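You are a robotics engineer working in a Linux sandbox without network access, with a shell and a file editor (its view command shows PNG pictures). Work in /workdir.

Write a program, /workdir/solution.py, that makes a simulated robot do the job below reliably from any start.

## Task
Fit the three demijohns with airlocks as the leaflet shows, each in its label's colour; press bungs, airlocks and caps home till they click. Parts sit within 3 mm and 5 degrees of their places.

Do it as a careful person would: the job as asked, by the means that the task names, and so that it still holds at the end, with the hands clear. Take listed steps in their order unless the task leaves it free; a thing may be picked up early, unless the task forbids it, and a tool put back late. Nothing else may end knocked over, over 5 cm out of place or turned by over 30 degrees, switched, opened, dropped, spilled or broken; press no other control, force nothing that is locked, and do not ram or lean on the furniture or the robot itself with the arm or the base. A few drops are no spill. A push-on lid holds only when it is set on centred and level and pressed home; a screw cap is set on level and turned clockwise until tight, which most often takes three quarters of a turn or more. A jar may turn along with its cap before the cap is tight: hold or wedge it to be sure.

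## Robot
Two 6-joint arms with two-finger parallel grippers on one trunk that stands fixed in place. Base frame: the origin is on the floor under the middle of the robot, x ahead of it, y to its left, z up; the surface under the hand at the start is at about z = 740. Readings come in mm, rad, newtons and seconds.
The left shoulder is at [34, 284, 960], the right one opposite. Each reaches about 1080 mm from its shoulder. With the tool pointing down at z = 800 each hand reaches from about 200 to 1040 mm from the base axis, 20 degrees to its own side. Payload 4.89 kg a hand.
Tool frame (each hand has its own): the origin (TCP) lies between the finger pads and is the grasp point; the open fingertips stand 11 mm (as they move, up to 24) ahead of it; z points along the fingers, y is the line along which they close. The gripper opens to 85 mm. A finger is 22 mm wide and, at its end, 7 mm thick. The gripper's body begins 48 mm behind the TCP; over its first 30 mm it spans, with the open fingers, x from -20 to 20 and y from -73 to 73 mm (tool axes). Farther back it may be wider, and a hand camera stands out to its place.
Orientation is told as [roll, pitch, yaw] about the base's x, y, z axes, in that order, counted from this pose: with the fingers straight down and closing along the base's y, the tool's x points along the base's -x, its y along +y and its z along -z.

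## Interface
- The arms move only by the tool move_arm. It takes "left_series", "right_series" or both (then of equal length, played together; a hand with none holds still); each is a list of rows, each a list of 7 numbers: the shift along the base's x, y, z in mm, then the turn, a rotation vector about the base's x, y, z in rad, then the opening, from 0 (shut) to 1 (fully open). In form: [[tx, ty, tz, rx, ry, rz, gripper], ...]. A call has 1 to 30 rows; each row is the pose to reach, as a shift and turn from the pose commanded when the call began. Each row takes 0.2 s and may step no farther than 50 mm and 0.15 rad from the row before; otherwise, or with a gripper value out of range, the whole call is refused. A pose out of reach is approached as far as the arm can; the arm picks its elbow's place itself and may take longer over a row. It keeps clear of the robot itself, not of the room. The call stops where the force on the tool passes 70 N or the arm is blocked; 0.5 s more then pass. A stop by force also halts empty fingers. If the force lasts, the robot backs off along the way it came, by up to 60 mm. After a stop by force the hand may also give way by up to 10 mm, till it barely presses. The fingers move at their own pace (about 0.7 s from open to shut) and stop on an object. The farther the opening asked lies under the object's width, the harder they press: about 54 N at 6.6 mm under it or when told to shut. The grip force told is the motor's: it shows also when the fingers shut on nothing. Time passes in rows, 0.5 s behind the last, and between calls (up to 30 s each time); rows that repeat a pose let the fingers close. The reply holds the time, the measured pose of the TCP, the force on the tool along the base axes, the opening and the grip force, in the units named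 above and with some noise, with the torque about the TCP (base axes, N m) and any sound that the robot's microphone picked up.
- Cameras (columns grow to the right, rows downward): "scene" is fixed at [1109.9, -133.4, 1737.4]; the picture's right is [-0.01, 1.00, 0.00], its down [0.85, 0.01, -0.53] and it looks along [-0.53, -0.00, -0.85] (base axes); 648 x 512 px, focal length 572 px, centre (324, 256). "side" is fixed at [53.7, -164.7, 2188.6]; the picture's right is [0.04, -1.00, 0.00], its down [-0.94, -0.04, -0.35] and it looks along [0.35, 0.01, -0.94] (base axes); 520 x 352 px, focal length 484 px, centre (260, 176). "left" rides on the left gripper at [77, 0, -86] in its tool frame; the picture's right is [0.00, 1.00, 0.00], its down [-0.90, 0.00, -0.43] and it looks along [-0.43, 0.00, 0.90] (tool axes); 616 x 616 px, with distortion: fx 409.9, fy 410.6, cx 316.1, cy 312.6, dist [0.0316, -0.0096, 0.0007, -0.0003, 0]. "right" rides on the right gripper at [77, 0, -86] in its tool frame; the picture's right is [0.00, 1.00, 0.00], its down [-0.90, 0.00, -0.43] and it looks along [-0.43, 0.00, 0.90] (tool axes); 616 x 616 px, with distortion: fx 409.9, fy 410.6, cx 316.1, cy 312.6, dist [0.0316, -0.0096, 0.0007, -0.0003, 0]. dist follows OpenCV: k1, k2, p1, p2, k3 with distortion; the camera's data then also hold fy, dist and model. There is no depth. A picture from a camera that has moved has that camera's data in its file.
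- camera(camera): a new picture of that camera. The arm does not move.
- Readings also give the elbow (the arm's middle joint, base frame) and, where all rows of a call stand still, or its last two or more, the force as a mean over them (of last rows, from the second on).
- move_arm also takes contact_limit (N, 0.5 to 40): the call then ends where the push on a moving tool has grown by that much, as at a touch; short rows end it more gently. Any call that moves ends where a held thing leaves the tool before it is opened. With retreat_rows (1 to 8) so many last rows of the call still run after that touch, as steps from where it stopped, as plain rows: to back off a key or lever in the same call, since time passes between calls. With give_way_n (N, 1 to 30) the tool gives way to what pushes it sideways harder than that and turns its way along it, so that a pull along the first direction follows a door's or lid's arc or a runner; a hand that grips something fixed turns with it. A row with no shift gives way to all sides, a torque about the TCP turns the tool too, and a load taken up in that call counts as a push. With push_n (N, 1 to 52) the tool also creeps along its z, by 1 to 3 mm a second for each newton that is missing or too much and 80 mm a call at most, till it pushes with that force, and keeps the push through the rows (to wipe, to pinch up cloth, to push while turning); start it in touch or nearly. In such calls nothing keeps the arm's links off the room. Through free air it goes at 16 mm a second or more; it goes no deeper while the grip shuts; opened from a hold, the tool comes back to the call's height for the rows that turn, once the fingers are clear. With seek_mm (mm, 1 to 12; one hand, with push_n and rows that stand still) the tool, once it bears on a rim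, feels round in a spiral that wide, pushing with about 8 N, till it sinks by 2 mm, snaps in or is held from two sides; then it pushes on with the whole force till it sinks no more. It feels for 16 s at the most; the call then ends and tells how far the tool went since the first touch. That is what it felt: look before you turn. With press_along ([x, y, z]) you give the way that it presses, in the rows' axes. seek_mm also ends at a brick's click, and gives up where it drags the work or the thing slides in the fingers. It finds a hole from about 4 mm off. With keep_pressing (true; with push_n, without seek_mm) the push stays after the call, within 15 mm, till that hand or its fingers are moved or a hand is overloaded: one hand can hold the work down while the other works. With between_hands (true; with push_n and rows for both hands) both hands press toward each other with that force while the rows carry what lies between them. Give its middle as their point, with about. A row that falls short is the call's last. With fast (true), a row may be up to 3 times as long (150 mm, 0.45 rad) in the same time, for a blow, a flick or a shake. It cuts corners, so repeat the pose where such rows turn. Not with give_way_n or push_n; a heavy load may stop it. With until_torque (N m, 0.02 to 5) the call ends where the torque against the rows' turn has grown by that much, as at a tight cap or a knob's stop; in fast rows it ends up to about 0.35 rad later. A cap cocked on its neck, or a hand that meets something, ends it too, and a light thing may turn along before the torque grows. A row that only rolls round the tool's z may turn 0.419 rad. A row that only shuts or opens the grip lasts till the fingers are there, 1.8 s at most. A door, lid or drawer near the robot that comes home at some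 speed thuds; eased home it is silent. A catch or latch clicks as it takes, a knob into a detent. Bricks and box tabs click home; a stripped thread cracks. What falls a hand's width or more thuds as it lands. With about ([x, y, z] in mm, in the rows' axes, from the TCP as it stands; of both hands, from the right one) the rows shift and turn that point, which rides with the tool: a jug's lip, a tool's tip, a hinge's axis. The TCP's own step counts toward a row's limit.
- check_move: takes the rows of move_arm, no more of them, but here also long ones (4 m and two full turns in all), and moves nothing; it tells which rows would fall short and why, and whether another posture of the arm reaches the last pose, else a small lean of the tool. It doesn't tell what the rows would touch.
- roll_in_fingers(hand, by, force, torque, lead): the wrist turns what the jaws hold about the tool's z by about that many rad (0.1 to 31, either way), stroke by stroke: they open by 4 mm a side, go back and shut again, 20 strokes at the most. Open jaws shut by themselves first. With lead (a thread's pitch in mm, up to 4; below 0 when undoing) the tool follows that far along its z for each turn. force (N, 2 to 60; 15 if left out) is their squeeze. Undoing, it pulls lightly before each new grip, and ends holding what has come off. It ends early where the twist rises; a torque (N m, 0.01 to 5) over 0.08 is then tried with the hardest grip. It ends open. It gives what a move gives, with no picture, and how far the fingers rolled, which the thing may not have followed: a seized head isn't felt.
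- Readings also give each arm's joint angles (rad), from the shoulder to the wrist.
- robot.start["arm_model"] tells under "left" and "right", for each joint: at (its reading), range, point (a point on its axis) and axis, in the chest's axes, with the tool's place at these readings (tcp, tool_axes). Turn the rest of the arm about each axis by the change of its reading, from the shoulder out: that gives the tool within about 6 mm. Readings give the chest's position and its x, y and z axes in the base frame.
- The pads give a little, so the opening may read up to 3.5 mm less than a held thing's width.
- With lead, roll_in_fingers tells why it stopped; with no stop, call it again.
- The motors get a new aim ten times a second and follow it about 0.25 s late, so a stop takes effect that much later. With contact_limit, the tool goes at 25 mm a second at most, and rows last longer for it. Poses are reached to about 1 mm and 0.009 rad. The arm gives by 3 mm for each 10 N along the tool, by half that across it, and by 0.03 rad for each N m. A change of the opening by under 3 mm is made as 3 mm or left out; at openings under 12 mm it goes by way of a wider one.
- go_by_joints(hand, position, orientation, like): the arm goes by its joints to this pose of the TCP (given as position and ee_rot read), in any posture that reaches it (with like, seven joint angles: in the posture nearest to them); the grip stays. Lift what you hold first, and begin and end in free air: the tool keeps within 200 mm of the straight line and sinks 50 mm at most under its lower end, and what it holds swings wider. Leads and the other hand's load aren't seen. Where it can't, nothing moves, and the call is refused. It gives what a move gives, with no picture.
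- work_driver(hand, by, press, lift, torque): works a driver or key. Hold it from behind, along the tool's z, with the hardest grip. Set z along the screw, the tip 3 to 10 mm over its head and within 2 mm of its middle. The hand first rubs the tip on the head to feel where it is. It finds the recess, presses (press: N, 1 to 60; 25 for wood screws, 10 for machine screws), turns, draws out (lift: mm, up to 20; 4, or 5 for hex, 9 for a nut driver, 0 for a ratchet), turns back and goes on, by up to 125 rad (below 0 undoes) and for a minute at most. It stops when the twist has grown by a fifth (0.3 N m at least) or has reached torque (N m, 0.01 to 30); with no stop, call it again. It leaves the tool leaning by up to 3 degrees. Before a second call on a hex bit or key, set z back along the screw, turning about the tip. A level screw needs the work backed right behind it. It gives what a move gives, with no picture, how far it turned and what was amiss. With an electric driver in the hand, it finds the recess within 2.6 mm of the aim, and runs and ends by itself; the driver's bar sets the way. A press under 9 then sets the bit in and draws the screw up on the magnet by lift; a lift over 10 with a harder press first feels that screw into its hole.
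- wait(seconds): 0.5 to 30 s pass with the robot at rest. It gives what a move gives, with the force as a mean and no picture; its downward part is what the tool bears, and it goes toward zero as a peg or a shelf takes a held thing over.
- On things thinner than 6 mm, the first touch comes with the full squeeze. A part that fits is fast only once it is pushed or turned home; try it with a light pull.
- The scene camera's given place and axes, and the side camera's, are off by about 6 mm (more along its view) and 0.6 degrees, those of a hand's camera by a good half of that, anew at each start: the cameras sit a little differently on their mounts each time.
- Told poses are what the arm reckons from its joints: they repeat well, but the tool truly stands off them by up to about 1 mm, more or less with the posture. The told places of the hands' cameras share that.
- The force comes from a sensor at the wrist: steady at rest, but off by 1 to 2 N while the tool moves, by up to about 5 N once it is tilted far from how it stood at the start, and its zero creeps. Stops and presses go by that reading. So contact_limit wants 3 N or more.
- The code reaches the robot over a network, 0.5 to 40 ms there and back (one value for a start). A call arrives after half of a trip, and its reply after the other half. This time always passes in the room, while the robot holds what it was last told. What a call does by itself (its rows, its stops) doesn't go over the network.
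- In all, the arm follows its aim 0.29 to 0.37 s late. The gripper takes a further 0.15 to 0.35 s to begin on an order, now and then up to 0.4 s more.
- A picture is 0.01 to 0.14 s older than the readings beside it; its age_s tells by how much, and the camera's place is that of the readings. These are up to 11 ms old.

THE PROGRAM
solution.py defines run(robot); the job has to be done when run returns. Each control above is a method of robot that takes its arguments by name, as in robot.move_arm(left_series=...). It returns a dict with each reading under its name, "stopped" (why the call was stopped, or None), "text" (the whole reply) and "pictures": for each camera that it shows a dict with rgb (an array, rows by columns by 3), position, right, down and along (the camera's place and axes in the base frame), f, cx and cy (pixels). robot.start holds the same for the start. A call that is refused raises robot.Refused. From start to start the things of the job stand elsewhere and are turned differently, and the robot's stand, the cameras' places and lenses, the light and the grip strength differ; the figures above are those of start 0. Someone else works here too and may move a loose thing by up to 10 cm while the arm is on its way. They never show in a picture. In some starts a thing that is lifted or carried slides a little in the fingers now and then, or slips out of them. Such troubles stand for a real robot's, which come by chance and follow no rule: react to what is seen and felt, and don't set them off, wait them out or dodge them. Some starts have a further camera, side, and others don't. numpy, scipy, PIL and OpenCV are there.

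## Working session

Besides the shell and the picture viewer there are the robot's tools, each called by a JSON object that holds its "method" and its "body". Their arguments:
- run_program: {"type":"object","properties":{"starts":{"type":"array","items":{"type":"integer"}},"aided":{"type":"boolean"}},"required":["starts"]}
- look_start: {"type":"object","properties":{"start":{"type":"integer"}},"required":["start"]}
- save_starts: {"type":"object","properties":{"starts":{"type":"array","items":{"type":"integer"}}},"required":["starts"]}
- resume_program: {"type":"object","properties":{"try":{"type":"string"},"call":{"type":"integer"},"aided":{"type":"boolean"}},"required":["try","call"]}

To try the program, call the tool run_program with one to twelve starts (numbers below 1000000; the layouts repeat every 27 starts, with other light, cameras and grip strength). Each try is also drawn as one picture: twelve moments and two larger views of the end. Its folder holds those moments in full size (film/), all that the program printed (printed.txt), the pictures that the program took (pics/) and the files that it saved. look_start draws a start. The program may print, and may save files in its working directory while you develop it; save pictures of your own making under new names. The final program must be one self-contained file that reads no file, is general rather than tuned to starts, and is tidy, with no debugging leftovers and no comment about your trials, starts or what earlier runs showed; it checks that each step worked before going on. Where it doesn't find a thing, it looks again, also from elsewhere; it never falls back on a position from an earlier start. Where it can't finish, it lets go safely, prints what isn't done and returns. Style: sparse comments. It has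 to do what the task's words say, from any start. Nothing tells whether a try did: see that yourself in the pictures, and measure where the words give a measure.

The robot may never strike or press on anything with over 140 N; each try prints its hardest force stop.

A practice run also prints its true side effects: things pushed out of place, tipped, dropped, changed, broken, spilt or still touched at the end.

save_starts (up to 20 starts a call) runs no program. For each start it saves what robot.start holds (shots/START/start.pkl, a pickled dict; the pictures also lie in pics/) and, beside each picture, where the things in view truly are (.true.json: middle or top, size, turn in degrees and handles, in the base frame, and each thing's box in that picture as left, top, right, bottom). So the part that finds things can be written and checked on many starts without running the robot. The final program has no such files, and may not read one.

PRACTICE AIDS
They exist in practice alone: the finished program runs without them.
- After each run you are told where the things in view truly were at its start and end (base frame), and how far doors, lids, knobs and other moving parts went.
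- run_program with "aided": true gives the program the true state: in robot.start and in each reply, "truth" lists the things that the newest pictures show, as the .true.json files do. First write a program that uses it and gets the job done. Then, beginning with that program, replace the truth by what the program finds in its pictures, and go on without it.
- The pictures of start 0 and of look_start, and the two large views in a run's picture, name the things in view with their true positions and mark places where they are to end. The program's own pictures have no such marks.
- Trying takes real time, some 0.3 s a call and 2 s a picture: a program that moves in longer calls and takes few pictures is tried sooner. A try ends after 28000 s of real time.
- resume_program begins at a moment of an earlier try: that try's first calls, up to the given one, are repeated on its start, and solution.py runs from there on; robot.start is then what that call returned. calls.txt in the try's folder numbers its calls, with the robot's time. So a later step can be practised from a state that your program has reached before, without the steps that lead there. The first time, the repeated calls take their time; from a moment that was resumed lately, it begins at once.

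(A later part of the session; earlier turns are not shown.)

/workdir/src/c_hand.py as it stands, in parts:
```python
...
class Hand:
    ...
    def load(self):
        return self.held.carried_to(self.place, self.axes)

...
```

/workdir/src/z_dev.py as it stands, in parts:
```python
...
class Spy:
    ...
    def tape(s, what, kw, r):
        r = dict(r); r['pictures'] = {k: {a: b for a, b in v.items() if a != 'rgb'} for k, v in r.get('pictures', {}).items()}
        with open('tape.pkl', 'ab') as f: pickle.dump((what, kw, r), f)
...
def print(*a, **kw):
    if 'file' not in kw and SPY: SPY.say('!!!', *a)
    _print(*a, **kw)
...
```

```bash
cd /workdir && cat src/z_dev.py tmp/ed.py tmp/log.sh tmp/tape.py tmp/replay.py tmp/s1.py tmp/build.sh; ls; ls runs | tail -20; nproc; free -g
```

```text
# ---------------------------------------------------------------- DEV
import pickle, time, traceback
np.set_printoptions(precision=1, suppress=True, linewidth=200)
class Spy:
    def __init__(s, robot):
        s.robot, s.start, s.Refused = robot, robot.start, robot.Refused
        s.calls = s.pics = 0; s.truth = {}; s.clock = 0; s.last = robot.start; s.log = open('log.txt', 'w'); s.T = robot.start.get('truth'); s.t0 = time.time(); s.inside = 0
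        s.tape('start', {}, robot.start)
    def say(s, *a):
        print(f'[{s.calls} p{s.pics} {s.clock:.0f}s]', *a, file=s.log, flush=True)
    def move_arm(s, **kw):
        t = time.time(); r = s.robot.move_arm(**kw); s.inside += time.time() - t; s.calls += 1; s.clock = r['clock']; s.last = r
        s.tape('move', kw, r)
        extra = [l for l in r['text'].split('\n') if not l.startswith(('left', 'right', 'chest', 'clock', 'truth'))]
        if extra: s.say('   .', ' | '.join(extra)[:230])
        return r
    def camera(s, **kw):
        t = time.time(); r = s.robot.camera(**kw); s.inside += time.time() - t; s.calls += 1; s.pics += 1; s.T = r.get('truth')
        s.tape('camera', kw, r)
        return r
    def tape(s, what, kw, r):
        r = dict(r); r['pictures'] = {k: {a: b for a, b in v.items() if a != 'rgb'} for k, v in r.get('pictures', {}).items()}
        with open('tape.pkl', 'ab') as f: pickle.dump((what, kw, r), f)
SPY = JOB = None
def true_of(part):
    if not SPY.T: return None
    c = [t for t in SPY.T if t['name'].endswith(part.kind) and (part.kind == 'float' or t['name'].startswith(part.colour))]
    return min(c, key=lambda t: norm(t['centre'] - part.centre)) if c else None
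def vs(part):
    t = true_of(part)
    return '' if t is None else f"err {part.centre - t['centre']} tilt {np.degrees(angle_between(part.axis, Z)):.0f}/{t['tilt']}"
def vs_stand(st):
    t = [t for t in SPY.T or [] if 'stand' in t['name']]
    return f"{st.centre[:2]} {np.degrees(st.yaw):.1f}" + (f" err {(st.centre - t[0]['centre'])[:2]} {np.degrees(st.yaw) - t[0]['yaw'] - 90:.1f}" if t else '')
def keep(tag, picture, thing):
    h = picture.hand
    state = dict(tag=tag, data={k: v for k, v in picture.data.items() if k != 'rgb'}, side=h.side, opening=picture.opening, mount=h.mount, balance=h.balance, correction=h.correction,
                 thing=dict(vars(thing)), held=h.held and dict(vars(h.held)), stand=JOB.scene.stand and dict(vars(JOB.scene.stand)), loose=[dict(vars(p)) for p in JOB.scene.loose], truth=SPY.T, pic=SPY.pics)
    with open('states.pkl', 'ab') as f: pickle.dump(state, f)
def note(tag, *a):
    say = SPY.say
    if tag in ('stand', 'found', 'mouth'):
        keep(tag, a[0], a[1].thing)
        if a[1].count > 20: say(tag, a[0].hand.side, f'{a[1].support:.2f}/{a[1].count}', vs_stand(a[1].thing))
    elif tag == 'hold':
        p, f = a; keep(tag, p, f.thing); h = f.thing.seen_from(p.tool_place, p.tool_axes); o = p.hand.held
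        say(tag, f'{f.support:.2f}/{f.count}', 'moved', h.centre - o.centre, f'{np.degrees(np.cross(o.axis, h.axis)[1]):.1f}deg', vs(f.thing), 'w', p.hand.opening, p.hand.grip)
    elif tag == 'at grasp':
        p, f, share = a; keep(tag, p, f.thing); say(tag, f'{f.support:.2f}/{f.count}', share and round(share, 2), f.thing.centre, vs(f.thing))
    elif tag in ('grasp', 'seat', 'lay'):
        w = a[0]; g = JOB.scene.clearance(w.hand, w.places[-1][None], w.axes, w.opening, ignore=a[1] if len(a) > 1 else None, tips=tag != 'seat')[0]
        say(tag, w.hand.side, w.places[-1], 'hover', w.places[0] - w.places[-1], 'z', w.axes[:, 2] * 10, 'x', w.axes[:, 0] * 10, f'gap {g:.0f}', 'held', w.held.centre, 'fits' * w.fits, vs(a[1]) if len(a) > 1 else '')
    elif tag == 'calibrated':
        say(tag, a[0].side, a[0].correction[:3], np.degrees(a[0].correction[3:]) * 10, a[1:])
    elif tag == 'aimed':
        say(tag, 'off', (a[0].place - a[1]))
    elif tag in ('descended', 'pushed', 'touched', 'pressed'):
        h = a[0]; say(tag, *[round(float(v), 1) for v in a[1:]], 'click' * h.clicked, 'F', SPY.last[h.side + '_ft_force'], 'w', h.opening, h.grip)
    elif tag == 'step':
        if a == (STEPS[0], JOB.scene.stand.colours[0]):
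            r = JOB.scene.room; say('room far', r.far, 'right', r.right, 'leaflet', r.leaflet_front, 'missing', dict(JOB.missing()))
            for p in JOB.scene.loose: say('    ', p, p.centre, round(p.score, 2), 'UPSET' * p.upset)
            im = np.dstack([r.fields[..., i] < 0 for i in range(3)]).astype('u1') * 200 + r.bare[..., None].astype('u1') * 55
            cv2.imwrite('room.png', cv2.resize(im, None, fx=2, fy=2, interpolation=0))
        say('=====', *a, f'real {time.time() - SPY.t0:.0f} in robot {SPY.inside:.0f}')
    else:
        say(tag, *a)
_print = print
def print(*a, **kw):
    if 'file' not in kw and SPY: SPY.say('!!!', *a)
    _print(*a, **kw)
def run(robot):
    global SPY, JOB
    SPY = Spy(robot)
    JOB = Job(SPY)
    try:
        JOB.work()
        JOB.finish()
    except Exception:
        print(traceback.format_exc(limit=-3)[-900:])
    print(f'calls {SPY.calls} pics {SPY.pics} clock {SPY.clock:.0f} real {time.time() - SPY.t0:.0f} in robot {SPY.inside:.0f}')
def sub(f,a,b,n=1):
    f={'a':'src/a_model.py','b':'src/b_vision.py','c':'src/c_hand.py','d':'src/d_scene.py','e':'src/e_job.py','z':'src/z_dev.py'}.get(f,f)
    f='/workdir/'+f
    s=open(f).read(); assert s.count(a)>=1,(f,a); assert n==0 or s.count(a)==1,('many',f,a); open(f,'w').write(s.replace(a,b))

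def between(f,a,b,new):
    f='/workdir/'+{'a':'src/a_model.py','b':'src/b_vision.py','c':'src/c_hand.py','d':'src/d_scene.py','e':'src/e_job.py','z':'src/z_dev.py'}[f]
    s=open(f).read(); assert s.count(a)==1,(f,a); i=s.index(a); j=s.index(b,i); open(f,'w').write(s[:i]+new+s[j:])
# log.sh RUN:START [FROM_CALL [TO_CALL]]
f=$(ls -d /workdir/runs/$(printf %03d ${1%:*})_start${1#*:})/log.txt
awk -v a=${2:-0} -v b=${3:-99999} '{n=substr($1,2)+0} /^\[/ && n>=a && n<=b' $f | grep -v 'changed by as much' | sed 's/; the commanded pose .*//; s/  */ /g; s/\[ /[/g; s/ \]/]/g' | cut -c1-${W:-190}
import pickle,sys,glob,numpy as np
np.set_printoptions(precision=1,suppress=True,linewidth=200)
T=[]
with open("/workdir/runs/%03d_start%s"%(int(sys.argv[1].split(":")[0]),sys.argv[1].split(":")[1])+'/tape.pkl','rb') as h:
    while True:
        try: T.append(pickle.load(h))
        except EOFError: break
for i in range(int(sys.argv[2]),min(int(sys.argv[3])+1,len(T))):
    w,k,r=T[i]
    if w=='camera': print(i,'pic'); continue
    s='right' if 'right_series' in k else 'left'; rows=np.array(k[s+'_series'])
    print(i,f"{r['clock']:.1f}",s[0],len(rows),rows[-1,:3],np.degrees(rows[-1,3:6]),f'w{rows[-1,6]*85:.0f}',{a:b for a,b in k.items() if 'series' not in a and a!='press_along'} or '','->',r[s+'_position'],np.degrees(r[s+'_ee_rot']),'F',r[s+'_ft_force'],r[s+'_grip_width'],r[s+'_finger_force'],'STOP' if r['stopped'] else '','snap' if 'snap' in r['text'] else '')
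"""exec this, then: job = replay(run, stop=N). Runs src against a tape."""
import pickle, json, glob, os, sys
for f in sorted(glob.glob('/workdir/src/*.py')):
    exec(compile(open(f).read(), f, 'exec'))
exec(open('/workdir/tmp/lib.py').read().split('\n',3)[3])
class End(BaseException): pass
def load_all(f):
    out=[]
    with open(f,'rb') as h:
        while True:
            try: out.append(pickle.load(h))
            except EOFError: return out
def rundir(run):
    if ":" in str(run): return "/workdir/runs/%03d_start%s"%(int(run.split(":")[0]),run.split(":")[1])
    return glob.glob(f'/workdir/runs/{int(run):03d}_*')[0]
def rgb_of(f): return cv2.imread(f)[...,::-1].copy()
def pic_files(run): return [f for f in sorted(glob.glob(rundir(run)+'/pics/*.png'),key=lambda f:int(os.path.basename(f).split('_')[0])) if not os.path.basename(f).startswith('000')]
class Tape:
    class Refused(Exception): pass
    def __init__(s, run, stop=None, strict=False):
        d=rundir(run); s.files=pic_files(run); s.stop=stop; s.strict=strict
        s.T=load_all(d+'/tape.pkl'); s.start=s.T[0][2]; s.i=0; s.p=0
        for k,v in s.start['pictures'].items(): v['rgb']=rgb_of(f'{d}/pics/000_{k}.png')
    def step(s, what, kw):
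        if s.i==s.stop or s.i+1>=len(s.T): raise End('end')
        s.i+=1; w,k,r=s.T[s.i]
        if w!=what or set(k)!=set(kw): raise End(f'diverged at {s.i}: {w} {list(k)} vs {what} {list(kw)}')
        return r
    def move_arm(s, **kw): return s.step('move',kw)
    def camera(s, **kw):
        r=dict(s.step('camera',kw)); r['pictures']={k:dict(v,rgb=rgb_of(s.files[s.p])) for k,v in r['pictures'].items()}; s.p+=1
        return r
def replay(run, stop=None, robot=None):
    global SPY, JOB
    os.makedirs('/workdir/tmp/rp',exist_ok=True); os.chdir('/workdir/tmp/rp')
    for f in glob.glob('*.pkl'): os.remove(f)
    SPY=Spy(robot or Tape(run,stop)); JOB=Job(SPY)
    try: JOB.work()
    except End as e: _print(e); JOB.tb=sys.exc_info()[2]
    os.chdir('/workdir')
    return JOB
def frames(job):
    tb=job.tb; out={}
    while tb: out[tb.tb_frame.f_code.co_name]=tb.tb_frame.f_locals; tb=tb.tb_next
    return out
def room_image(r):
    im = np.dstack([r.fields[..., i] < 0 for i in range(3)]).astype('u1') * 200 + r.bare[..., None].astype('u1') * 55
    return cv2.resize(im[::-1,::-1], None, fx=2, fy=2, interpolation=0)
class H: pass
def states(run):
    files=pic_files(run); d=rundir(run); out=[]
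    for s in load_all(d+'/states.pkl'):
        s=dict(s); s['file']=files[s['pic']-1] if s['pic'] else f"{d}/pics/000_{s['side']}.png"; out.append(s)
    return out
def restore(s):
    h=H(); h.mount,h.balance,h.correction,h.side,h.opening=s['mount'],s['balance'],s['correction'],s['side'],s['opening']
    h.held=s['held'] and Part(**s['held'])
    pic=Picture(dict(s['data'],rgb=rgb_of(s['file'])),h,s['opening'])
    thing=(Part if 'kind' in s['thing'] else Stand)(**s['thing'])
    return pic,thing,s['stand'] and Stand(**s['stand']),[Part(**p) for p in s['loose']]
def crop(pic,im,point,half,sc):
    u,v=((pic.project(point)+.5)*sc).astype(int); h=half*sc
    return cv2.copyMakeBorder(im,h,h,h,h,0)[v:v+2*h,u:u+2*h]
# s1.py RUN tag pic pic ...
exec(open('/workdir/tmp/replay.py').read())
L=[]; half=int(os.environ.get('HALF',85)); sc=int(os.environ.get('SC',3))
for s in states(sys.argv[1]):
    if s['tag'] in sys.argv[2].split(',') and str(s['pic']) in sys.argv[3:]:
        pic,t,st,loose=restore(s)
        load=pic.hand.held and pic.hand.held.carried_to(pic.tool_place,pic.tool_axes)
        im=draw(pic,[t],sc=sc,others=load.solids() if load and isinstance(t,Stand) else ())
        c=t.centre if isinstance(t,Part) else (load.centre if load else t.centre+Z*150)
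        im=crop(pic,im,c,half,sc).copy(); cv2.putText(im,f"{s['pic']} {s['tag']}",(4,16),0,.55,(255,255,255),1); L.append(im)
montage(L,min(len(L),int(os.environ.get('COLS',3))))
cd /workdir
if [ "$1" = final ]; then cat src/[a-y]_*.py | grep -v '^ *note(' > solution.py; else cat src/*.py > solution.py; fi
python -m py_compile solution.py && (python -m pyflakes solution.py 2>/dev/null; true)
__pycache__
old
pics
runs
shots
solution.py
src
start0
tmp
003_start0
004_start0
005_start0
006_start0
007_start0
009_start0
010_start0
011_start0
012_start0
013_start0
014_start16
014_start19
014_start3
014_start8
2
               total        used        free      shared  buff/cache   available
Mem:               3           0           3           0           0           3
Swap:              0           0           0
```

```bash
cd /workdir && for s in 3 8 16 19; do echo "== $s"; cat runs/014_start$s/printed.txt | tail -20; done; grep -h -o 'stopped[^|]*\|it sank[^|]*\|the seek[^|]*' runs/014_*/log.txt | cut -c1-150 | sort | uniq -c | sort -rn | head -20
```

```text
== 3
Trying again: the blue demijohn is not where it was
Trying again: stopped in row 5 (right hand): it sank and bears again, or is held from two sides
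Trying again: stopped in row 5 (right hand): it sank and bears again, or is held from two sides
Trying again: the yellow demijohn is not where it was
Trying again: stopped in row 5 (right hand): it sank and bears again, or is held from two sides
Trying again: stopped in row 5 (right hand): it sank and bears again, or is held from two sides
Trying again: stopped in row 5 (right hand): it sank and bears again, or is held from two sides
Trying again: stopped in row 5 (right hand): it sank and bears again, or is held from two sides
Trying again: stopped in row 5 (right hand): it sank and bears again, or is held from two sides
Trying again: stopped in row 5 (right hand): it sank and bears again, or is held from two sides
Trying again: stopped in row 5 (right hand): it sank and bears again, or is held from two sides
Not done: red airlock, yellow airlock, red float, yellow float, blue float, red cap, yellow cap, blue cap
calls 388 pics 107 clock 809 real 990 in robot 878
== 8
Trying again: the white float is not where it was
Trying again: stopped in row 5 (right hand): the arm was blocked (forearm on something outside)
Trying again: the blue demijohn is not where it was
Trying again: stopped in row 5 (right hand): the arm was blocked (forearm on something outside)
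Trying again: stopped in row 5 (right hand): the arm was blocked (forearm on something outside)
Trying again: stopped in row 5 (right hand): the arm was blocked (forearm on something outside)
Trying again: stopped in row 5 (right hand): the arm was blocked (forearm on something outside)
Trying again: stopped in row 5 (right hand): the arm was blocked (forearm on something outside)
Trying again: stopped in row 5 (right hand): the arm was blocked (forearm on something outside)
Trying again: stopped in row 5 (right hand): the arm was blocked (forearm on something outside)
Not done: red airlock, yellow airlock, blue airlock, red float, yellow float, blue float, red cap, yellow cap, blue cap
calls 375 pics 102 clock 737 real 845 in robot 722
== 16
Trying again: stopped in row 5 (right hand): it sank and bears again, or is held from two sides
Trying again: stopped in row 5 (right hand): it sank and bears again, or is held from two sides
Trying again: stopped in row 5 (right hand): it sank and bears again, or is held from two sides
Trying again: stopped in row 5 (right hand): it sank and bears again, or is held from two sides
Trying again: stopped in row 5 (right hand): it sank and bears again, or is held from two sides
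Trying again: stopped in row 5 (right hand): it sank and bears again, or is held from two sides
Trying again: stopped in row 5 (right hand): it sank and bears again, or is held from two sides
Trying again: stopped in row 5 (right hand): it sank and bears again, or is held from two sides
Trying again: stopped in row 5 (right hand): it sank and bears again, or is held from two sides
Not done: red airlock, yellow airlock, blue airlock, red float, yellow float, blue float, red cap, yellow cap, blue cap
calls 341 pics 90 clock 735 real 844 in robot 727
== 19
Trying again: the blue airlock is not in the fingers
Trying again: the white float is not between the fingers
Trying again: the red cap is not in the fingers
Trying again: the red cap does not go in
Trying again: the red cap does not go in
Trying again: the red cap does not go in
Trying again: the red cap does not go in
Trying again: the red cap does not go in
Trying again: the red cap does not go in
Trying again: the red cap does not go in
Trying again: the red cap does not go in
Not done: red cap
calls 625 pics 163 clock 1105 real 1426 in robot 1273
     39 stopped in row 3 (right hand): the force on the tool changed by as much as was asked; the commanded pose now lies on the row's line, as far along as t
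     20 stopped in row 5 (right hand): the force on the tool changed by as much as was asked; the commanded pose now lies on the row's line, as far along as t
     18 stopped in row 5 (right hand): it sank and bears again, or is held from two sides
     16 stopped in row 5 (right hand): it sank and bears again, or is held from two sides; the commanded pose is now the measured one
     14 stopped in row 4 (right hand): the force on the tool changed by as much as was asked; the commanded pose now lies on the row's line, as far along as t
     13 stopped in row 6 (right hand): the force on the tool changed by as much as was asked; the commanded pose now lies on the row's line, as far along as t
     10 stopped in row 8 (right hand): the force on the tool changed by as much as was asked; the commanded pose now lies on the row's line, as far along as t
      8 stopped in row 5 (right hand): the arm was blocked (forearm on something outside)
      7 stopped in row 7 (right hand): the force on the tool changed by as much as was asked; the commanded pose now lies on the row's line, as far along as t
      6 stopped in row 14 (right hand): the force on the tool changed by as much as was asked; the commanded pose now lies on the row's line, as far along as 
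      5 stopped in row 12 (right hand): the force on the tool changed by as much as was asked; the commanded pose now lies on the row's line, as far along as 
      4 stopped in row 5 (right hand): the arm was bloc
      4 stopped in row 2 (right hand): the held thing left the tool; the commanded pose is now the measured one
      3 stopped in row 2 (right hand): the force on the tool changed by as much as was asked; the commanded pose now lies on the row's line, as far along as t
      3 stopped in row 13 (right hand): the force on the tool changed by as much as was asked; the commanded pose now lies on the row's line, as far along as 
      2 stopped in row 9 (right hand): the force on the tool changed by as much as was asked; the commanded pose now lies on the row's line, as far along as t
      2 stopped in row 8 (left hand): the force on the tool changed by as much as was asked; the commanded pose now lies on the row's line, as far along as th
      2 stopped in row 6 (left hand): the force on the tool changed by as much as was asked; the commanded pose now lies on the row's line, as far along as th
      2 stopped in row 5 (right hand): the arm was bl
      2 stopped in row 13 (left hand): the force on the tool changed by as much as was asked; the commanded pose now lies on the row's line, as far along as t
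```

```bash
cd /workdir && python - <<'E'
import pickle,glob,collections,re
C=collections.Counter()
for d in glob.glob('runs/01[34]_*'):
    with open(d+'/tape.pkl','rb') as h:
        while True:
            try: w,k,r=pickle.load(h)
            except EOFError: break
            if w=='move' and ('seek_mm' in k):
                print(d, r['stopped'], '|', [l for l in r['text'].split('\n') if not l.startswith(('left','right','chest','clock','truth'))])
            if w=='move' and r['stopped']: C[re.sub(r'[\d.]+','N',r['stopped'])[:200]]+=1
for k,v in C.most_common(): print(v,k)
E
```

```text
runs/014_start3 stopped in row 5 (right hand): it sank and bears again, or is held from two sides; the commanded pose is now the measured one | ['the right tool went since the first touch: [1.7, -0.5, -19.5]', 'heard: snap', 'stopped in row 5 (right hand): it sank and bears again, or is held from two sides; the commanded pose is now the measured one']
runs/014_start3 stopped in row 5 (right hand): it sank and bears again, or is held from two sides; the commanded pose is now the measured one | ['the right tool went since the first touch: [0.1, 0.0, -1.5]', 'heard: snap', 'stopped in row 5 (right hand): it sank and bears again, or is held from two sides; the commanded pose is now the measured one']
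runs/014_start3 stopped in row 5 (right hand): it sank and bears again, or is held from two sides; the commanded pose is now the measured one | ['the right tool went since the first touch: [3.3, -0.9, -20.6]', 'heard: snap', 'stopped in row 5 (right hand): it sank and bears again, or is held from two sides; the commanded pose is now the measured one']
runs/014_start3 stopped in row 5 (right hand): it sank and bears again, or is held from two sides; the commanded pose is now the measured one | ['the right tool went since the first touch: [4.4, -1.6, -21.1]', 'the right forearm leant on something, up to 24 N', 'heard: snap', 'stopped in row 5 (right hand): it sank and bears again, or is held from two sides; the commanded pose is now the measured one']
runs/014_start3 stopped in row 5 (right hand): it sank and bears again, or is held from two sides; the commanded pose is now the measured one | ['the right tool went since the first touch: [3.8, -1.0, -21.0]', 'heard: snap', 'stopped in row 5 (right hand): it sank and bears again, or is held from two sides; the commanded pose is now the measured one']
runs/014_start3 stopped in row 5 (right hand): it sank and bears again, or is held from two sides; the commanded pose is now the measured one | ['the right tool went since the first touch: [4.3, -0.3, -20.8]', 'the right forearm leant on something, up to 6 N', 'heard: snap', 'stopped in row 5 (right hand): it sank and bears again, or is held from two sides; the commanded pose is now the measured one']
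runs/014_start3 stopped in row 5 (right hand): it sank and bears again, or is held from two sides; the commanded pose is now the measured one | ['the right tool went since the first touch: [4.0, -1.2, -20.9]', 'heard: snap', 'stopped in row 5 (right hand): it sank and bears again, or is held from two sides; the commanded pose is now the measured one']
runs/014_start3 stopped in row 5 (right hand): it sank and bears again, or is held from two sides; the commanded pose is now the measured one | ['the right tool went since the first touch: [3.5, -0.5, -21.0]', 'heard: snap', 'stopped in row 5 (right hand): it sank and bears again, or is held from two sides; the commanded pose is now the measured one']
runs/014_start3 stopped in row 5 (right hand): it sank and bears again, or is held from two sides; the commanded pose is now the measured one | ['the right tool went since the first touch: [2.9, -1.4, -20.6]', 'heard: snap', 'stopped in row 5 (right hand): it sank and bears again, or is held from two sides; the commanded pose is now the measured one']
runs/014_start8 stopped in row 5 (right hand): the arm was blocked (forearm on something outside); the commanded pose is now the measured one | ['the right tool went since the first touch: [0.9, 0.1, -17.3]', 'the right forearm leant on something, up to 76 N', 'heard: snap', 'hardest press of base, trunk or arm so far: 74 N', 'stops so far: 1', 'stopped in row 5 (right hand): the arm was blocked (forearm on something outside); the commanded pose is now the measured one']
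runs/014_start8 stopped in row 5 (right hand): the arm was blocked (forearm on something outside); the commanded pose is now the measured one | ['the right tool went since the first touch: [1.9, 1.3, -12.2]', 'the right forearm leant on something, up to 76 N', 'hardest press of base, trunk or arm so far: 74 N', 'stops so far: 2', 'stopped in row 5 (right hand): the arm was blocked (forearm on something outside); the commanded pose is now the measured one']
runs/014_start8 stopped in row 5 (right hand): the arm was blocked (forearm on something outside); the commanded pose is now the measured one | ['the right tool went since the first touch: [1.5, 0.4, -14.0]', 'the right forearm leant on something, up to 76 N', 'hardest press of base, trunk or arm so far: 74 N', 'stops so far: 3', 'stopped in row 5 (right hand): the arm was blocked (forearm on something outside); the commanded pose is now the measured one']
runs/014_start8 stopped in row 5 (right hand): the arm was blocked (forearm on something outside); the commanded pose is now the measured one | ['the right tool went since the first touch: [1.4, 0.4, -12.4]', 'the right forearm leant on something, up to 75 N', 'hardest press of base, trunk or arm so far: 74 N', 'stops so far: 4', 'stopped in row 5 (right hand): the arm was blocked (forearm on something outside); the commanded pose is now the measured one']
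runs/014_start8 stopped in row 5 (right hand): the arm was blocked (forearm on something outside); the commanded pose is now the measured one | ['the right tool went since the first touch: [0.8, 0.0, -11.2]', 'the right forearm leant on something, up to 77 N', 'hardest press of base, trunk or arm so far: 76 N', 'stops so far: 5', 'stopped in row 5 (right hand): the arm was blocked (forearm on something outside); the commanded pose is now the measured one']
runs/014_start8 stopped in row 5 (right hand): the arm was blocked (forearm on something outside); the commanded pose is now the measured one | ['the right tool went since the first touch: [2.7, 0.3, -10.9]', 'the right forearm leant on something, up to 104 N', 'hardest press of base, trunk or arm so far: 101 N', 'stops so far: 6', 'stopped in row 5 (right hand): the arm was blocked (forearm on something outside); the commanded pose is now the measured one']
runs/014_start8 stopped in row 5 (right hand): the arm was blocked (forearm on something outside); the commanded pose is now the measured one | ['the right tool went since the first touch: [1.3, 0.1, -13.3]', 'the right forearm leant on something, up to 77 N', 'hardest press of base, trunk or arm so far: 101 N', 'stops so far: 7', 'stopped in row 5 (right hand): the arm was blocked (forearm on something outside); the commanded pose is now the measured one']
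runs/014_start8 stopped in row 5 (right hand): the arm was blocked (forearm on something outside); the commanded pose is now the measured one | ['the right tool went since the first touch: [2.4, -0.1, -12.6]', 'the right forearm leant on something, up to 75 N', 'hardest press of base, trunk or arm so far: 101 N', 'stops so far: 8', 'stopped in row 5 (right hand): the arm was blocked (forearm on something outside); the commanded pose is now the measured one']
runs/014_start16 stopped in row 5 (right hand): it sank and bears again, or is held from two sides; the commanded pose is now the measured one | ['the right tool went since the first touch: [0.7, -0.1, -2.5]', 'heard: snap', 'stopped in row 5 (right hand): it sank and bears again, or is held from two sides; the commanded pose is now the measured one']
runs/014_start16 stopped in row 5 (right hand): it sank and bears again, or is held from two sides; the commanded pose is now the measured one | ['the right tool went since the first touch: [0.8, 0.1, -18.7]', 'heard: snap', 'stopped in row 5 (right hand): it sank and bears again, or is held from two sides; the commanded pose is now the measured one']
runs/014_start16 stopped in row 5 (right hand): it sank and bears again, or is held from two sides; the commanded pose is now the measured one | ['the right tool went since the first touch: [0.2, 0.0, -1.5]', 'heard: snap', 'stopped in row 5 (right hand): it sank and bears again, or is held from two sides; the commanded pose is now the measured one']
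runs/014_start16 stopped in row 5 (right hand): it sank and bears again, or is held from two sides; the commanded pose is now the measured one | ['the right tool went since the first touch: [0.1, 0.2, -1.4]', 'heard: snap', 'stopped in row 5 (right hand): it sank and bears again, or is held from two sides; the commanded pose is now the measured one']
runs/014_start16 stopped in row 5 (right hand): it sank and bears again, or is held from two sides; the commanded pose is now the measured one | ['the right tool went since the first touch: [0.4, 0.0, -1.4]', 'heard: snap', 'stopped in row 5 (right hand): it sank and bears again, or is held from two sides; the commanded pose is now the measured one']
runs/014_start16 stopped in row 5 (right hand): it sank and bears again, or is held from two sides; the commanded pose is now the measured one | ['the right tool went since the first touch: [0.0, 0.2, -15.7]', 'heard: snap', 'stopped in row 5 (right hand): it sank and bears again, or is held from two sides; the commanded pose is now the measured one']
runs/014_start16 stopped in row 5 (right hand): it sank and bears again, or is held from two sides; the commanded pose is now the measured one | ['the right tool went since the first touch: [0.1, 0.4, -1.4]', 'heard: snap', 'stopped in row 5 (right hand): it sank and bears again, or is held from two sides; the commanded pose is now the measured one']
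runs/014_start16 stopped in row 5 (right hand): it sank and bears again, or is held from two sides; the commanded pose is now the measured one | ['the right tool went since the first touch: [0.0, 0.3, -1.4]', 'heard: snap', 'stopped in row 5 (right hand): it sank and bears again, or is held from two sides; the commanded pose is now the measured one']
runs/014_start16 stopped in row 5 (right hand): it sank and bears again, or is held from two sides; the commanded pose is now the measured one | ['the right tool went since the first touch: [0.3, 0.2, -1.2]', 'heard: snap', 'stopped in row 5 (right hand): it sank and bears again, or is held from two sides; the commanded pose is now the measured one']
136 stopped in row N (right hand): the force on the tool changed by as much as was asked; the commanded pose now lies on the row's line, as far along as the tool got
18 stopped in row N (right hand): it sank and bears again, or is held from two sides; the commanded pose is now the measured one
12 stopped in row N (left hand): the force on the tool changed by as much as was asked; the commanded pose now lies on the row's line, as far along as the tool got
8 stopped in row N (right hand): the held thing left the tool; the commanded pose is now the measured one
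8 stopped in row N (right hand): the arm was blocked (forearm on something outside); the commanded pose is now the measured one
```

```bash
cd /workdir && grep -n '=====' runs/014_start3/log.txt | cut -c1-80; W=170 bash tmp/log.sh 14:3 175 290
```

```text
40:[59 p21 156s] ===== collar blue real 164 in robot 102
54:[80 p27 197s] ===== collar yellow real 201 in robot 133
65:[100 p32 232s] ===== collar red real 234 in robot 165
77:[118 p37 265s] ===== bung blue real 268 in robot 194
95:[144 p42 312s] ===== bung yellow real 321 in robot 243
113:[172 p47 358s] ===== bung red real 374 in robot 292
130:[200 p52 401s] ===== airlock blue real 423 in robot 338
172:[249 p66 497s] ===== airlock yellow real 529 in robot 435
[175 p48 363s] grasp right [649.3 203.5 777.9] hover [0. 0. 105.] z [0. 0. -10.] x [-10. 0. 0.] gap 53 held [0. 0. 23.9] fits err [0.3 1.5 0.] tilt 0/0
[177 p49 368s] at grasp 0.82/151 1.0 [649. 203.3 754.] err [0. 1.3 0.] tilt 0/0
[182 p50 376s] hold 0.37/116 moved [-0.1 -0.1 0.6] 1.1deg err [0. 0.1 0.] tilt 1/0 w 33.8 20.3
[182 p50 376s] stand right 0.76/375 [770.1 -238.8] 0.2 err [0.1 1.2] 0.2
[183 p50 377s] seat right [769.1 -118.7 937.8] hover [-1.2 0. 70.] z [0.2 0. -10.] x [-10. 0. -0.2] gap 40 held [0.1 -0.1 23.8] 
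[185 p51 380s] hold 0.59/145 moved [-0.8 0.6 0.4] -1.1deg err [1. 0.8 -1.] tilt 1/1 w 37.6 35.1
[185 p51 380s] mouth right 0.84/88 [769.8 -239.] 0.2 err [-0.2 1.] 0.2
[187 p51 382s] aimed off [0.6 -0.4 16.7]
[188 p51 384s] descended 1.0 9.8 14.0 F [2.3, 0.7, 0.7] w 38.0 46.1
[189 p51 385s] pushed 4.6 F [-0.3, -1.1, 17.1] w 38.0 46.0
[194 p52 391s] stand right 0.65/441 [770. -239.5] 0.1 err [-0. 0.5] 0.1
[197 p52 397s] touched 1.0 6.2 F [-1.2, 0.7, 1.0] w 23.6 0.5
[198 p52 398s] . heard: snap
[198 p52 398s] pressed 0.2 click F [-4.0, 0.0, 41.0] w 24.7 3.8
[200 p52 401s] ===== airlock blue real 423 in robot 338
[202 p53 406s] stand right 0.97/41 [764.4 -234.7] 0.1
[204 p54 412s] stand right 0.74/55 [771.4 -239.] 0.1
[206 p55 416s] stand right 0.80/194 [769. -239.2] 0.7
[207 p55 418s] grasp right [730.3 -501. 771.9] hover [0. 0. 215.] z [-0. -0. -10.] x [-4. -9.2 0.] gap 21 held [10. 0. 12.9] fits err [0.3 0.9 0.] tilt 90/90
[209 p56 427s] at grasp 0.77/174 0.67 [726.4 -509.9 759.] err [0.4 1.1 0.] tilt 90/90
[214 p57 437s] hold 0.73/176 moved [0.4 0.4 0.4] -0.2deg err [1.6 1.8 0.9] tilt 0/1 w 38.0 44.7
[215 p57 439s] seat right [756.5 -359.9 952.9] hover [-63.5 0. 89.7] z [10. 0. -0.] x [-0. 0. -10.] gap 23 held [10.9 0.4 13.7] 
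[217 p58 443s] hold 0.74/169 moved [-0.1 -0. 0.1] 0.0deg err [1.7 0.6 1.1] tilt 0/0 w 38.0 44.8
[217 p58 443s] mouth right 0.40/92 [768.2 -238.6] 0.1 err [-1.8 1.4] 0.1
[217 p58 443s] !!! Trying again: the blue demijohn is not where it was
[220 p59 450s] found right 0.54/644 [770.6 -239.3] 0.0 err [0.6 0.7] 0.0
[220 p59 450s] hold 0.76/175 moved [0.1 -0. -0.2] 0.0deg err [0.4 0.5 0.3] tilt 90/90 w 38.0 44.6
[220 p59 450s] stand right 0.74/461 [770.6 -239.3] 0.0 err [0.6 0.7] 0.0
[222 p60 455s] hold 0.72/172 moved [-0.1 0. 0.2] 0.0deg err [1.1 1.1 0.9] tilt 0/1 w 38.0 44.9
[223 p60 456s] seat right [756.8 -359.7 952.8] hover [-63.6 0. 89.7] z [10. 0. -0.] x [-0. 0. -10.] gap 23 held [10.8 0.4 13.9] 
[225 p61 460s] hold 0.74/171 moved [-0. 0. 0.] -0.0deg err [1.6 1.1 0.7] tilt 0/0 w 38.0 44.1
[225 p61 460s] mouth right 0.44/90 [768.5 -238.3] 0.0 err [-1.5 1.7] 0.0
[226 p61 462s] aimed off [0.3 -0.2 22.8]
[227 p61 463s] descended 1.0 17.8 20.0 F [1.9, -3.5, -1.0] w 38.0 44.3
[227 p61 463s] pushed 17.8 F [1.9, -3.5, -1.0] w 38.0 44.3
[229 p62 464s] hold 0.76/173 moved [0. 0. -0.] -0.2deg err [1.2 1. 1.6] tilt 0/0 w 38.0 44.2
[229 p62 464s] mouth right 0.46/94 [769. -238.4] 0.0 err [-1. 1.6] 0.0
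[231 p62 467s] aimed off [-0.2 0.1 22.7]
[232 p62 468s] descended 1.0 18.1 20.0 F [-0.2, -2.8, -0.2] w 38.0 43.6
[233 p62 473s] . the right tool went since the first touch: [1.7, -0.5, -19.5] | heard: snap | stopped in row 5 (right hand): it sank and bears again, or is held from two
[233 p62 473s] !!! Trying again: stopped in row 5 (right hand): it sank and bears again, or is held from two sides
[234 p62 478s] . heard: pop
[235 p63 478s] hold 0.48/158 moved [-0.9 0.1 -1.1] 4.5deg err [0.7 0.8 0.4] tilt 1/0 w 37.6 44.1
[237 p64 480s] hold 0.56/157 moved [-0.7 -0.1 0.4] -0.9deg err [0.5 1.2 1.3] tilt 1/1 w 37.6 44.5
[238 p64 482s] seat right [756. -362.4 950.5] hover [-70.2 -18.8 94.7] z [9.6 2.6 0.6] x [0.5 0.1 -10.] gap 21 held [9.3 0.5 13.2] 
[240 p65 486s] hold 0.55/155 moved [0.8 0. -0.6] 0.7deg err [-0. 1.1 0.1] tilt 1/0 w 37.6 44.0
[240 p65 486s] mouth right 0.34/90 [765.1 -239.3] 0.0 err [-4.9 0.7] 0.0
[242 p66 487s] hold 0.49/160 moved [0.6 0. -0.4] 0.6deg err [0.3 0.9 -0.8] tilt 1/0 w 37.6 44.4
[242 p66 487s] mouth right 0.36/90 [764.8 -239.] 0.0 err [-5.2 1.] 0.0
[244 p66 490s] aimed off [0.1 -0.6 23.1]
[245 p66 492s] descended 1.0 13.2 20.0 F [0.0, -3.9, 0.1] w 37.6 44.8
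[246 p66 493s] . heard: snap
[246 p66 493s] pushed -0.4 click F [5.3, -5.1, 34.9] w 37.6 44.4
[249 p66 497s] ===== airlock yellow real 529 in robot 435
[254 p68 506s] grasp right [869.8 -725.3 773.4] hover [-67.3 0.6 286.1] z [2.6 -0. -9.7] x [0.1 10. 0.] gap 10 held [9. 0. 14.9] fits err [0.7 0.6 0.] tilt 90/90
[256 p69 518s] at grasp 0.88/173 0.67 [874.1 -716.8 759.] err [1.1 0.2 0.] tilt 90/90
[261 p70 530s] hold 0.78/155 moved [0.1 0.5 -0.1] -0.1deg err [1.2 0.9 1.] tilt 0/0 w 36.9 44.1
[261 p70 530s] stand right 0.51/67 [778.2 -247.9] 3.0 err [8.2 -7.9] 3.0
[262 p70 531s] seat right [750.6 -239.5 951.2] hover [-84.5 0. 111.2] z [10. 0. -0.1] x [-0.1 0. -10.] gap 23 held [9.1 0.5 14.3] 
[264 p71 537s] hold 0.75/159 moved [-0.1 -0. 0.2] 0.0deg err [1.3 1.2 1.4] tilt 0/1 w 36.9 44.1
[264 p71 537s] mouth right 0.42/92 [768.3 -238.6] 0.0 err [-1.7 1.4] 0.0
[266 p72 538s] hold 0.76/159 moved [0. -0. -0.1] -0.0deg err [0.7 0.5 1.] tilt 0/0 w 36.9 43.8
[266 p72 538s] mouth right 0.49/92 [768.9 -238.7] 0.0 err [-1.1 1.3] 0.0
[267 p72 539s] aimed off [0.3 0.1 23.]
[268 p72 541s] descended 1.0 17.1 20.0 F [-2.3, -3.1, -1.8] w 36.9 43.7
[268 p72 541s] pushed 17.1 F [-2.3, -3.1, -1.8] w 36.9 43.7
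[270 p73 542s] hold 0.77/159 moved [0. -0. -0.] -0.0deg err [1.5 1. 1.1] tilt 0/0 w 36.9 44.0
[270 p73 542s] mouth right 0.45/92 [769.3 -238.6] 0.0 err [-0.7 1.4] 0.0
[271 p73 543s] aimed off [0.4 -0.2 23.3]
[272 p73 545s] descended 1.0 11.4 20.0 F [-1.2, -3.5, -1.6] w 36.9 43.7
[273 p73 554s] . the right tool went since the first touch: [0.1, 0.0, -1.5] | heard: snap | stopped in row 5 (right hand): it sank and bears again, or is held from two s
[273 p73 554s] !!! Trying again: stopped in row 5 (right hand): it sank and bears again, or is held from two sides
[274 p73 561s] . heard: pop
[275 p74 561s] hold 0.71/159 moved [-0.1 0. 0.] 1.4deg err [1.1 1. 0.7] tilt 1/1 w 36.5 44.0
[277 p75 563s] hold 0.73/157 moved [-0. -0. -0.] -0.1deg err [1.1 1.1 1.4] tilt 0/0 w 36.5 43.9
[277 p75 563s] stand right 0.44/64 [780. -248.2] 2.2 err [10. -8.2] 2.2
[278 p75 565s] seat right [754.8 -239.1 950.7] hover [-85.4 0. 110.3] z [10. -0. 0.1] x [0.1 0. -10.] gap 22 held [8.9 0.5 14.3] 
[280 p76 570s] hold 0.77/158 moved [-0. 0. -0.] -0.1deg err [0.7 0.7 1.4] tilt 0/0 w 36.5 43.9
[280 p76 570s] mouth right 0.39/90 [766.8 -238.1] 0.0 err [-3.2 1.9] 0.0
[280 p76 570s] !!! Trying again: the yellow demijohn is not where it was
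[283 p77 579s] found right 0.49/783 [769.4 -240.] -0.5 err [-0.6 0.] -0.5
[283 p77 579s] hold 0.79/158 moved [0.1 0. -0.1] 0.1deg err [-0.1 1.1 -0.2] tilt 91/91 w 36.5 44.0
[283 p77 579s] stand right 0.63/603 [769.4 -240.] -0.5 err [-0.6 0.] -0.5
[285 p78 585s] hold 0.70/158 moved [-0.2 -0. 0.4] 0.1deg err [1.1 0.7 0.9] tilt 0/0 w 36.5 43.8
[285 p78 585s] stand right 0.44/62 [777.8 -245.5] 1.0 err [7.8 -5.5] 1.0
[286 p78 586s] seat right [754.8 -240.5 950.6] hover [-85.5 0. 110.2] z [10. -0. 0.1] x [0.1 0. -10.] gap 22 held [8.9 0.5 14.5] 
[288 p79 592s] hold 0.77/158 moved [0. 0. -0.2] -0.2deg err [1.6 1.5 0.8] tilt 0/0 w 36.5 44.1
[288 p79 592s] mouth right 0.41/90 [767.6 -238.1] -0.5 err [-2.4 1.9] -0.5
[289 p79 593s] aimed off [0.3 0.1 23.]
[290 p79 594s] descended 1.0 20.4 20.0 F [-1.4, -3.8, -1.4] w 36.5 43.7
[290 p79 594s] pushed 20.4 F [-1.4, -3.8, -1.4] w 36.5 43.7
```

```bash
cd /workdir && HALF=130 SC=2 COLS=3 python tmp/s1.py 14:3 mouth 58 61 65 71 76 79 && cat tmp/t4.py && sed -n 1,60p tmp/lib.py
```

```text
exec(open('/workdir/tmp/replay.py').read())
import inspect
R={}
for run in sys.argv[1:]:
  for s in states(run):
    if s['tag']!='mouth': continue
    pic,t,st,lo=restore(s); q=[q for q in s['truth'] if 'stand' in q['name']]
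    if not q: continue
    true=replace(st,centre=np.append(q[0]['centre'][:2],TABLE),yaw=np.radians(q[0]['yaw']+90))
    load=pic.hand.held.carried_to(pic.tool_place,pic.tool_axes).solids(); st=replace(st,focus=t.focus); c=t.focus
    a=fit_edges(pic,st,st.centre,[twist(X*5),twist(Y*5)],load,search=False); b=fit_edges(pic,st,st.centre,[twist(X*5),twist(Y*5)],load)
    R.setdefault(pic.hand.held.kind,[]).append([norm((st.jar(c)-true.jar(c))[:2]),norm((a.thing.jar(c)-true.jar(c))[:2]),norm((b.thing.jar(c)-true.jar(c))[:2]),a.support,b.support])
for k,v in R.items(): v=np.array(v); print(k,len(v),'median',np.median(v,0).round(2).tolist(),'max',v.max(0).round(2).tolist(),'min',v.min(0).round(2).tolist()[3:])
import pickle, json, time, sys, glob, os
for f in sorted(glob.glob('/workdir/src/[a-y]_*.py')):
    exec(compile(open(f).read(), f, 'exec'))
np.set_printoptions(precision=2, suppress=True, linewidth=160)
NAMES={'neck collar':'collar','bung':'bung','airlock':'airlock','dust cap':'cap'}
def truth_parts(T):
    parts=[];stand=None;holder=None
    for t in T:
        n=t['name']; c=np.array(t['centre'],float)
        if n=='demijohn stand':
            stand=Stand(np.array([c[0],c[1],TABLE]),np.radians((t['yaw']+90+90)%180-90),('blue','yellow','red'))
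        elif n=='bell float': kind,col='float','white'
        elif n.split(' ',1)[1] in NAMES: kind,col=NAMES[n.split(' ',1)[1]],n.split()[0]
        else: holder=t; continue
        if n!='demijohn stand':
            ax=Z if t['tilt']<30 else -Z if t['tilt']>150 else -heading(np.radians(t['yaw']))
            parts.append(Part(kind,col,c,ax))
    return parts,stand,holder
class FakeHand:
    def __init__(s, start, side):
        p=np.array(start[side+'_position']); R=Rotation.from_euler('xyz',start[side+'_ee_rot']).as_matrix()@DOWN
        e,A=told_pose(start['pictures'][side]); s.mount=((e-p)@R,R.T@A)
        s.opening=start[side+'_grip_width']; s.balance=white_balance(start['pictures'][side]['rgb']); s.correction=np.zeros(6); s.side=side
def load_start(n):
    s=pickle.load(open(f'/workdir/shots/{n}/start.pkl','rb'))
    T={}
    for f in glob.glob(f'/workdir/shots/{n}/pics/*.true.json'):
        for t in json.load(open(f))['things']: T[(t['name'],tuple(t['centre']))]=t
    T=list(T.values())
    if not any('stand' in t['name'] for t in T):
        c={3:(770,-240),8:(820,-140),14:(720,-90),24:None}.get(n%27)
        if c is None:
            pics=[Picture(s['pictures'][k],FakeHand(s,k),85) for k in ('left','right')]
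            c=find_stand(pics).centre[:2]; c=np.round((c-[20,10])/50)*50+[20,10]
        T.append(dict(name='demijohn stand',centre=[c[0],c[1],827],yaw=-90))
    return s,T
def draw(pic, things, im=None, col=(0,255,0), sc=1, others=()):
    if im is None: im=cv2.resize(np.clip(pic.rgb,0,255).astype('u1')[...,::-1],None,fx=sc,fy=sc,interpolation=cv2.INTER_CUBIC)
    for t in things:
        P,_=t.edges(pic.eye); P=P[pic.shows(P,t.solids()+pic.gripper+list(others))]
        for u,v in (pic.project(P)+0.5)*sc-0.5: cv2.circle(im,(int(round(u)),int(round(v))),int(sc>1),col,-1)
    return im
def montage(L,cols,name='/workdir/tmp/a.jpg'):
    L=list(L)
    while len(L)%cols: L.append(L[0]*0)
    cv2.imwrite(name,np.vstack([np.hstack(L[i:i+cols]) for i in range(0,len(L),cols)]),[1,93])
S0=pickle.load(open('/workdir/shots/0/start.pkl','rb'))
def old_pic(name, side='right'):
    d=pickle.load(open('/workdir/runs/'+name+'.pkl','rb')); h=FakeHand(S0,side); h.opening=d.get('w',85)
    return Picture(d['pic'],h,h.opening),d
def draw_boxes(pic,boxes,im,col=(0,255,255),sc=1):
    for b in boxes:
        C=b.corners()
        for i,j in itertools.combinations(range(8),2):
            if bin(i^j).count('1')==1:
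                P=np.linspace(C[i],C[j],20); P=P[(P-pic.eye)@pic.axes[:,2]>15]
                if len(P)>1: cv2.polylines(im,[(((pic.project(P)+.5)*sc-.5)*16).astype('i4')],False,col,1,cv2.LINE_AA,4)
    return im
```

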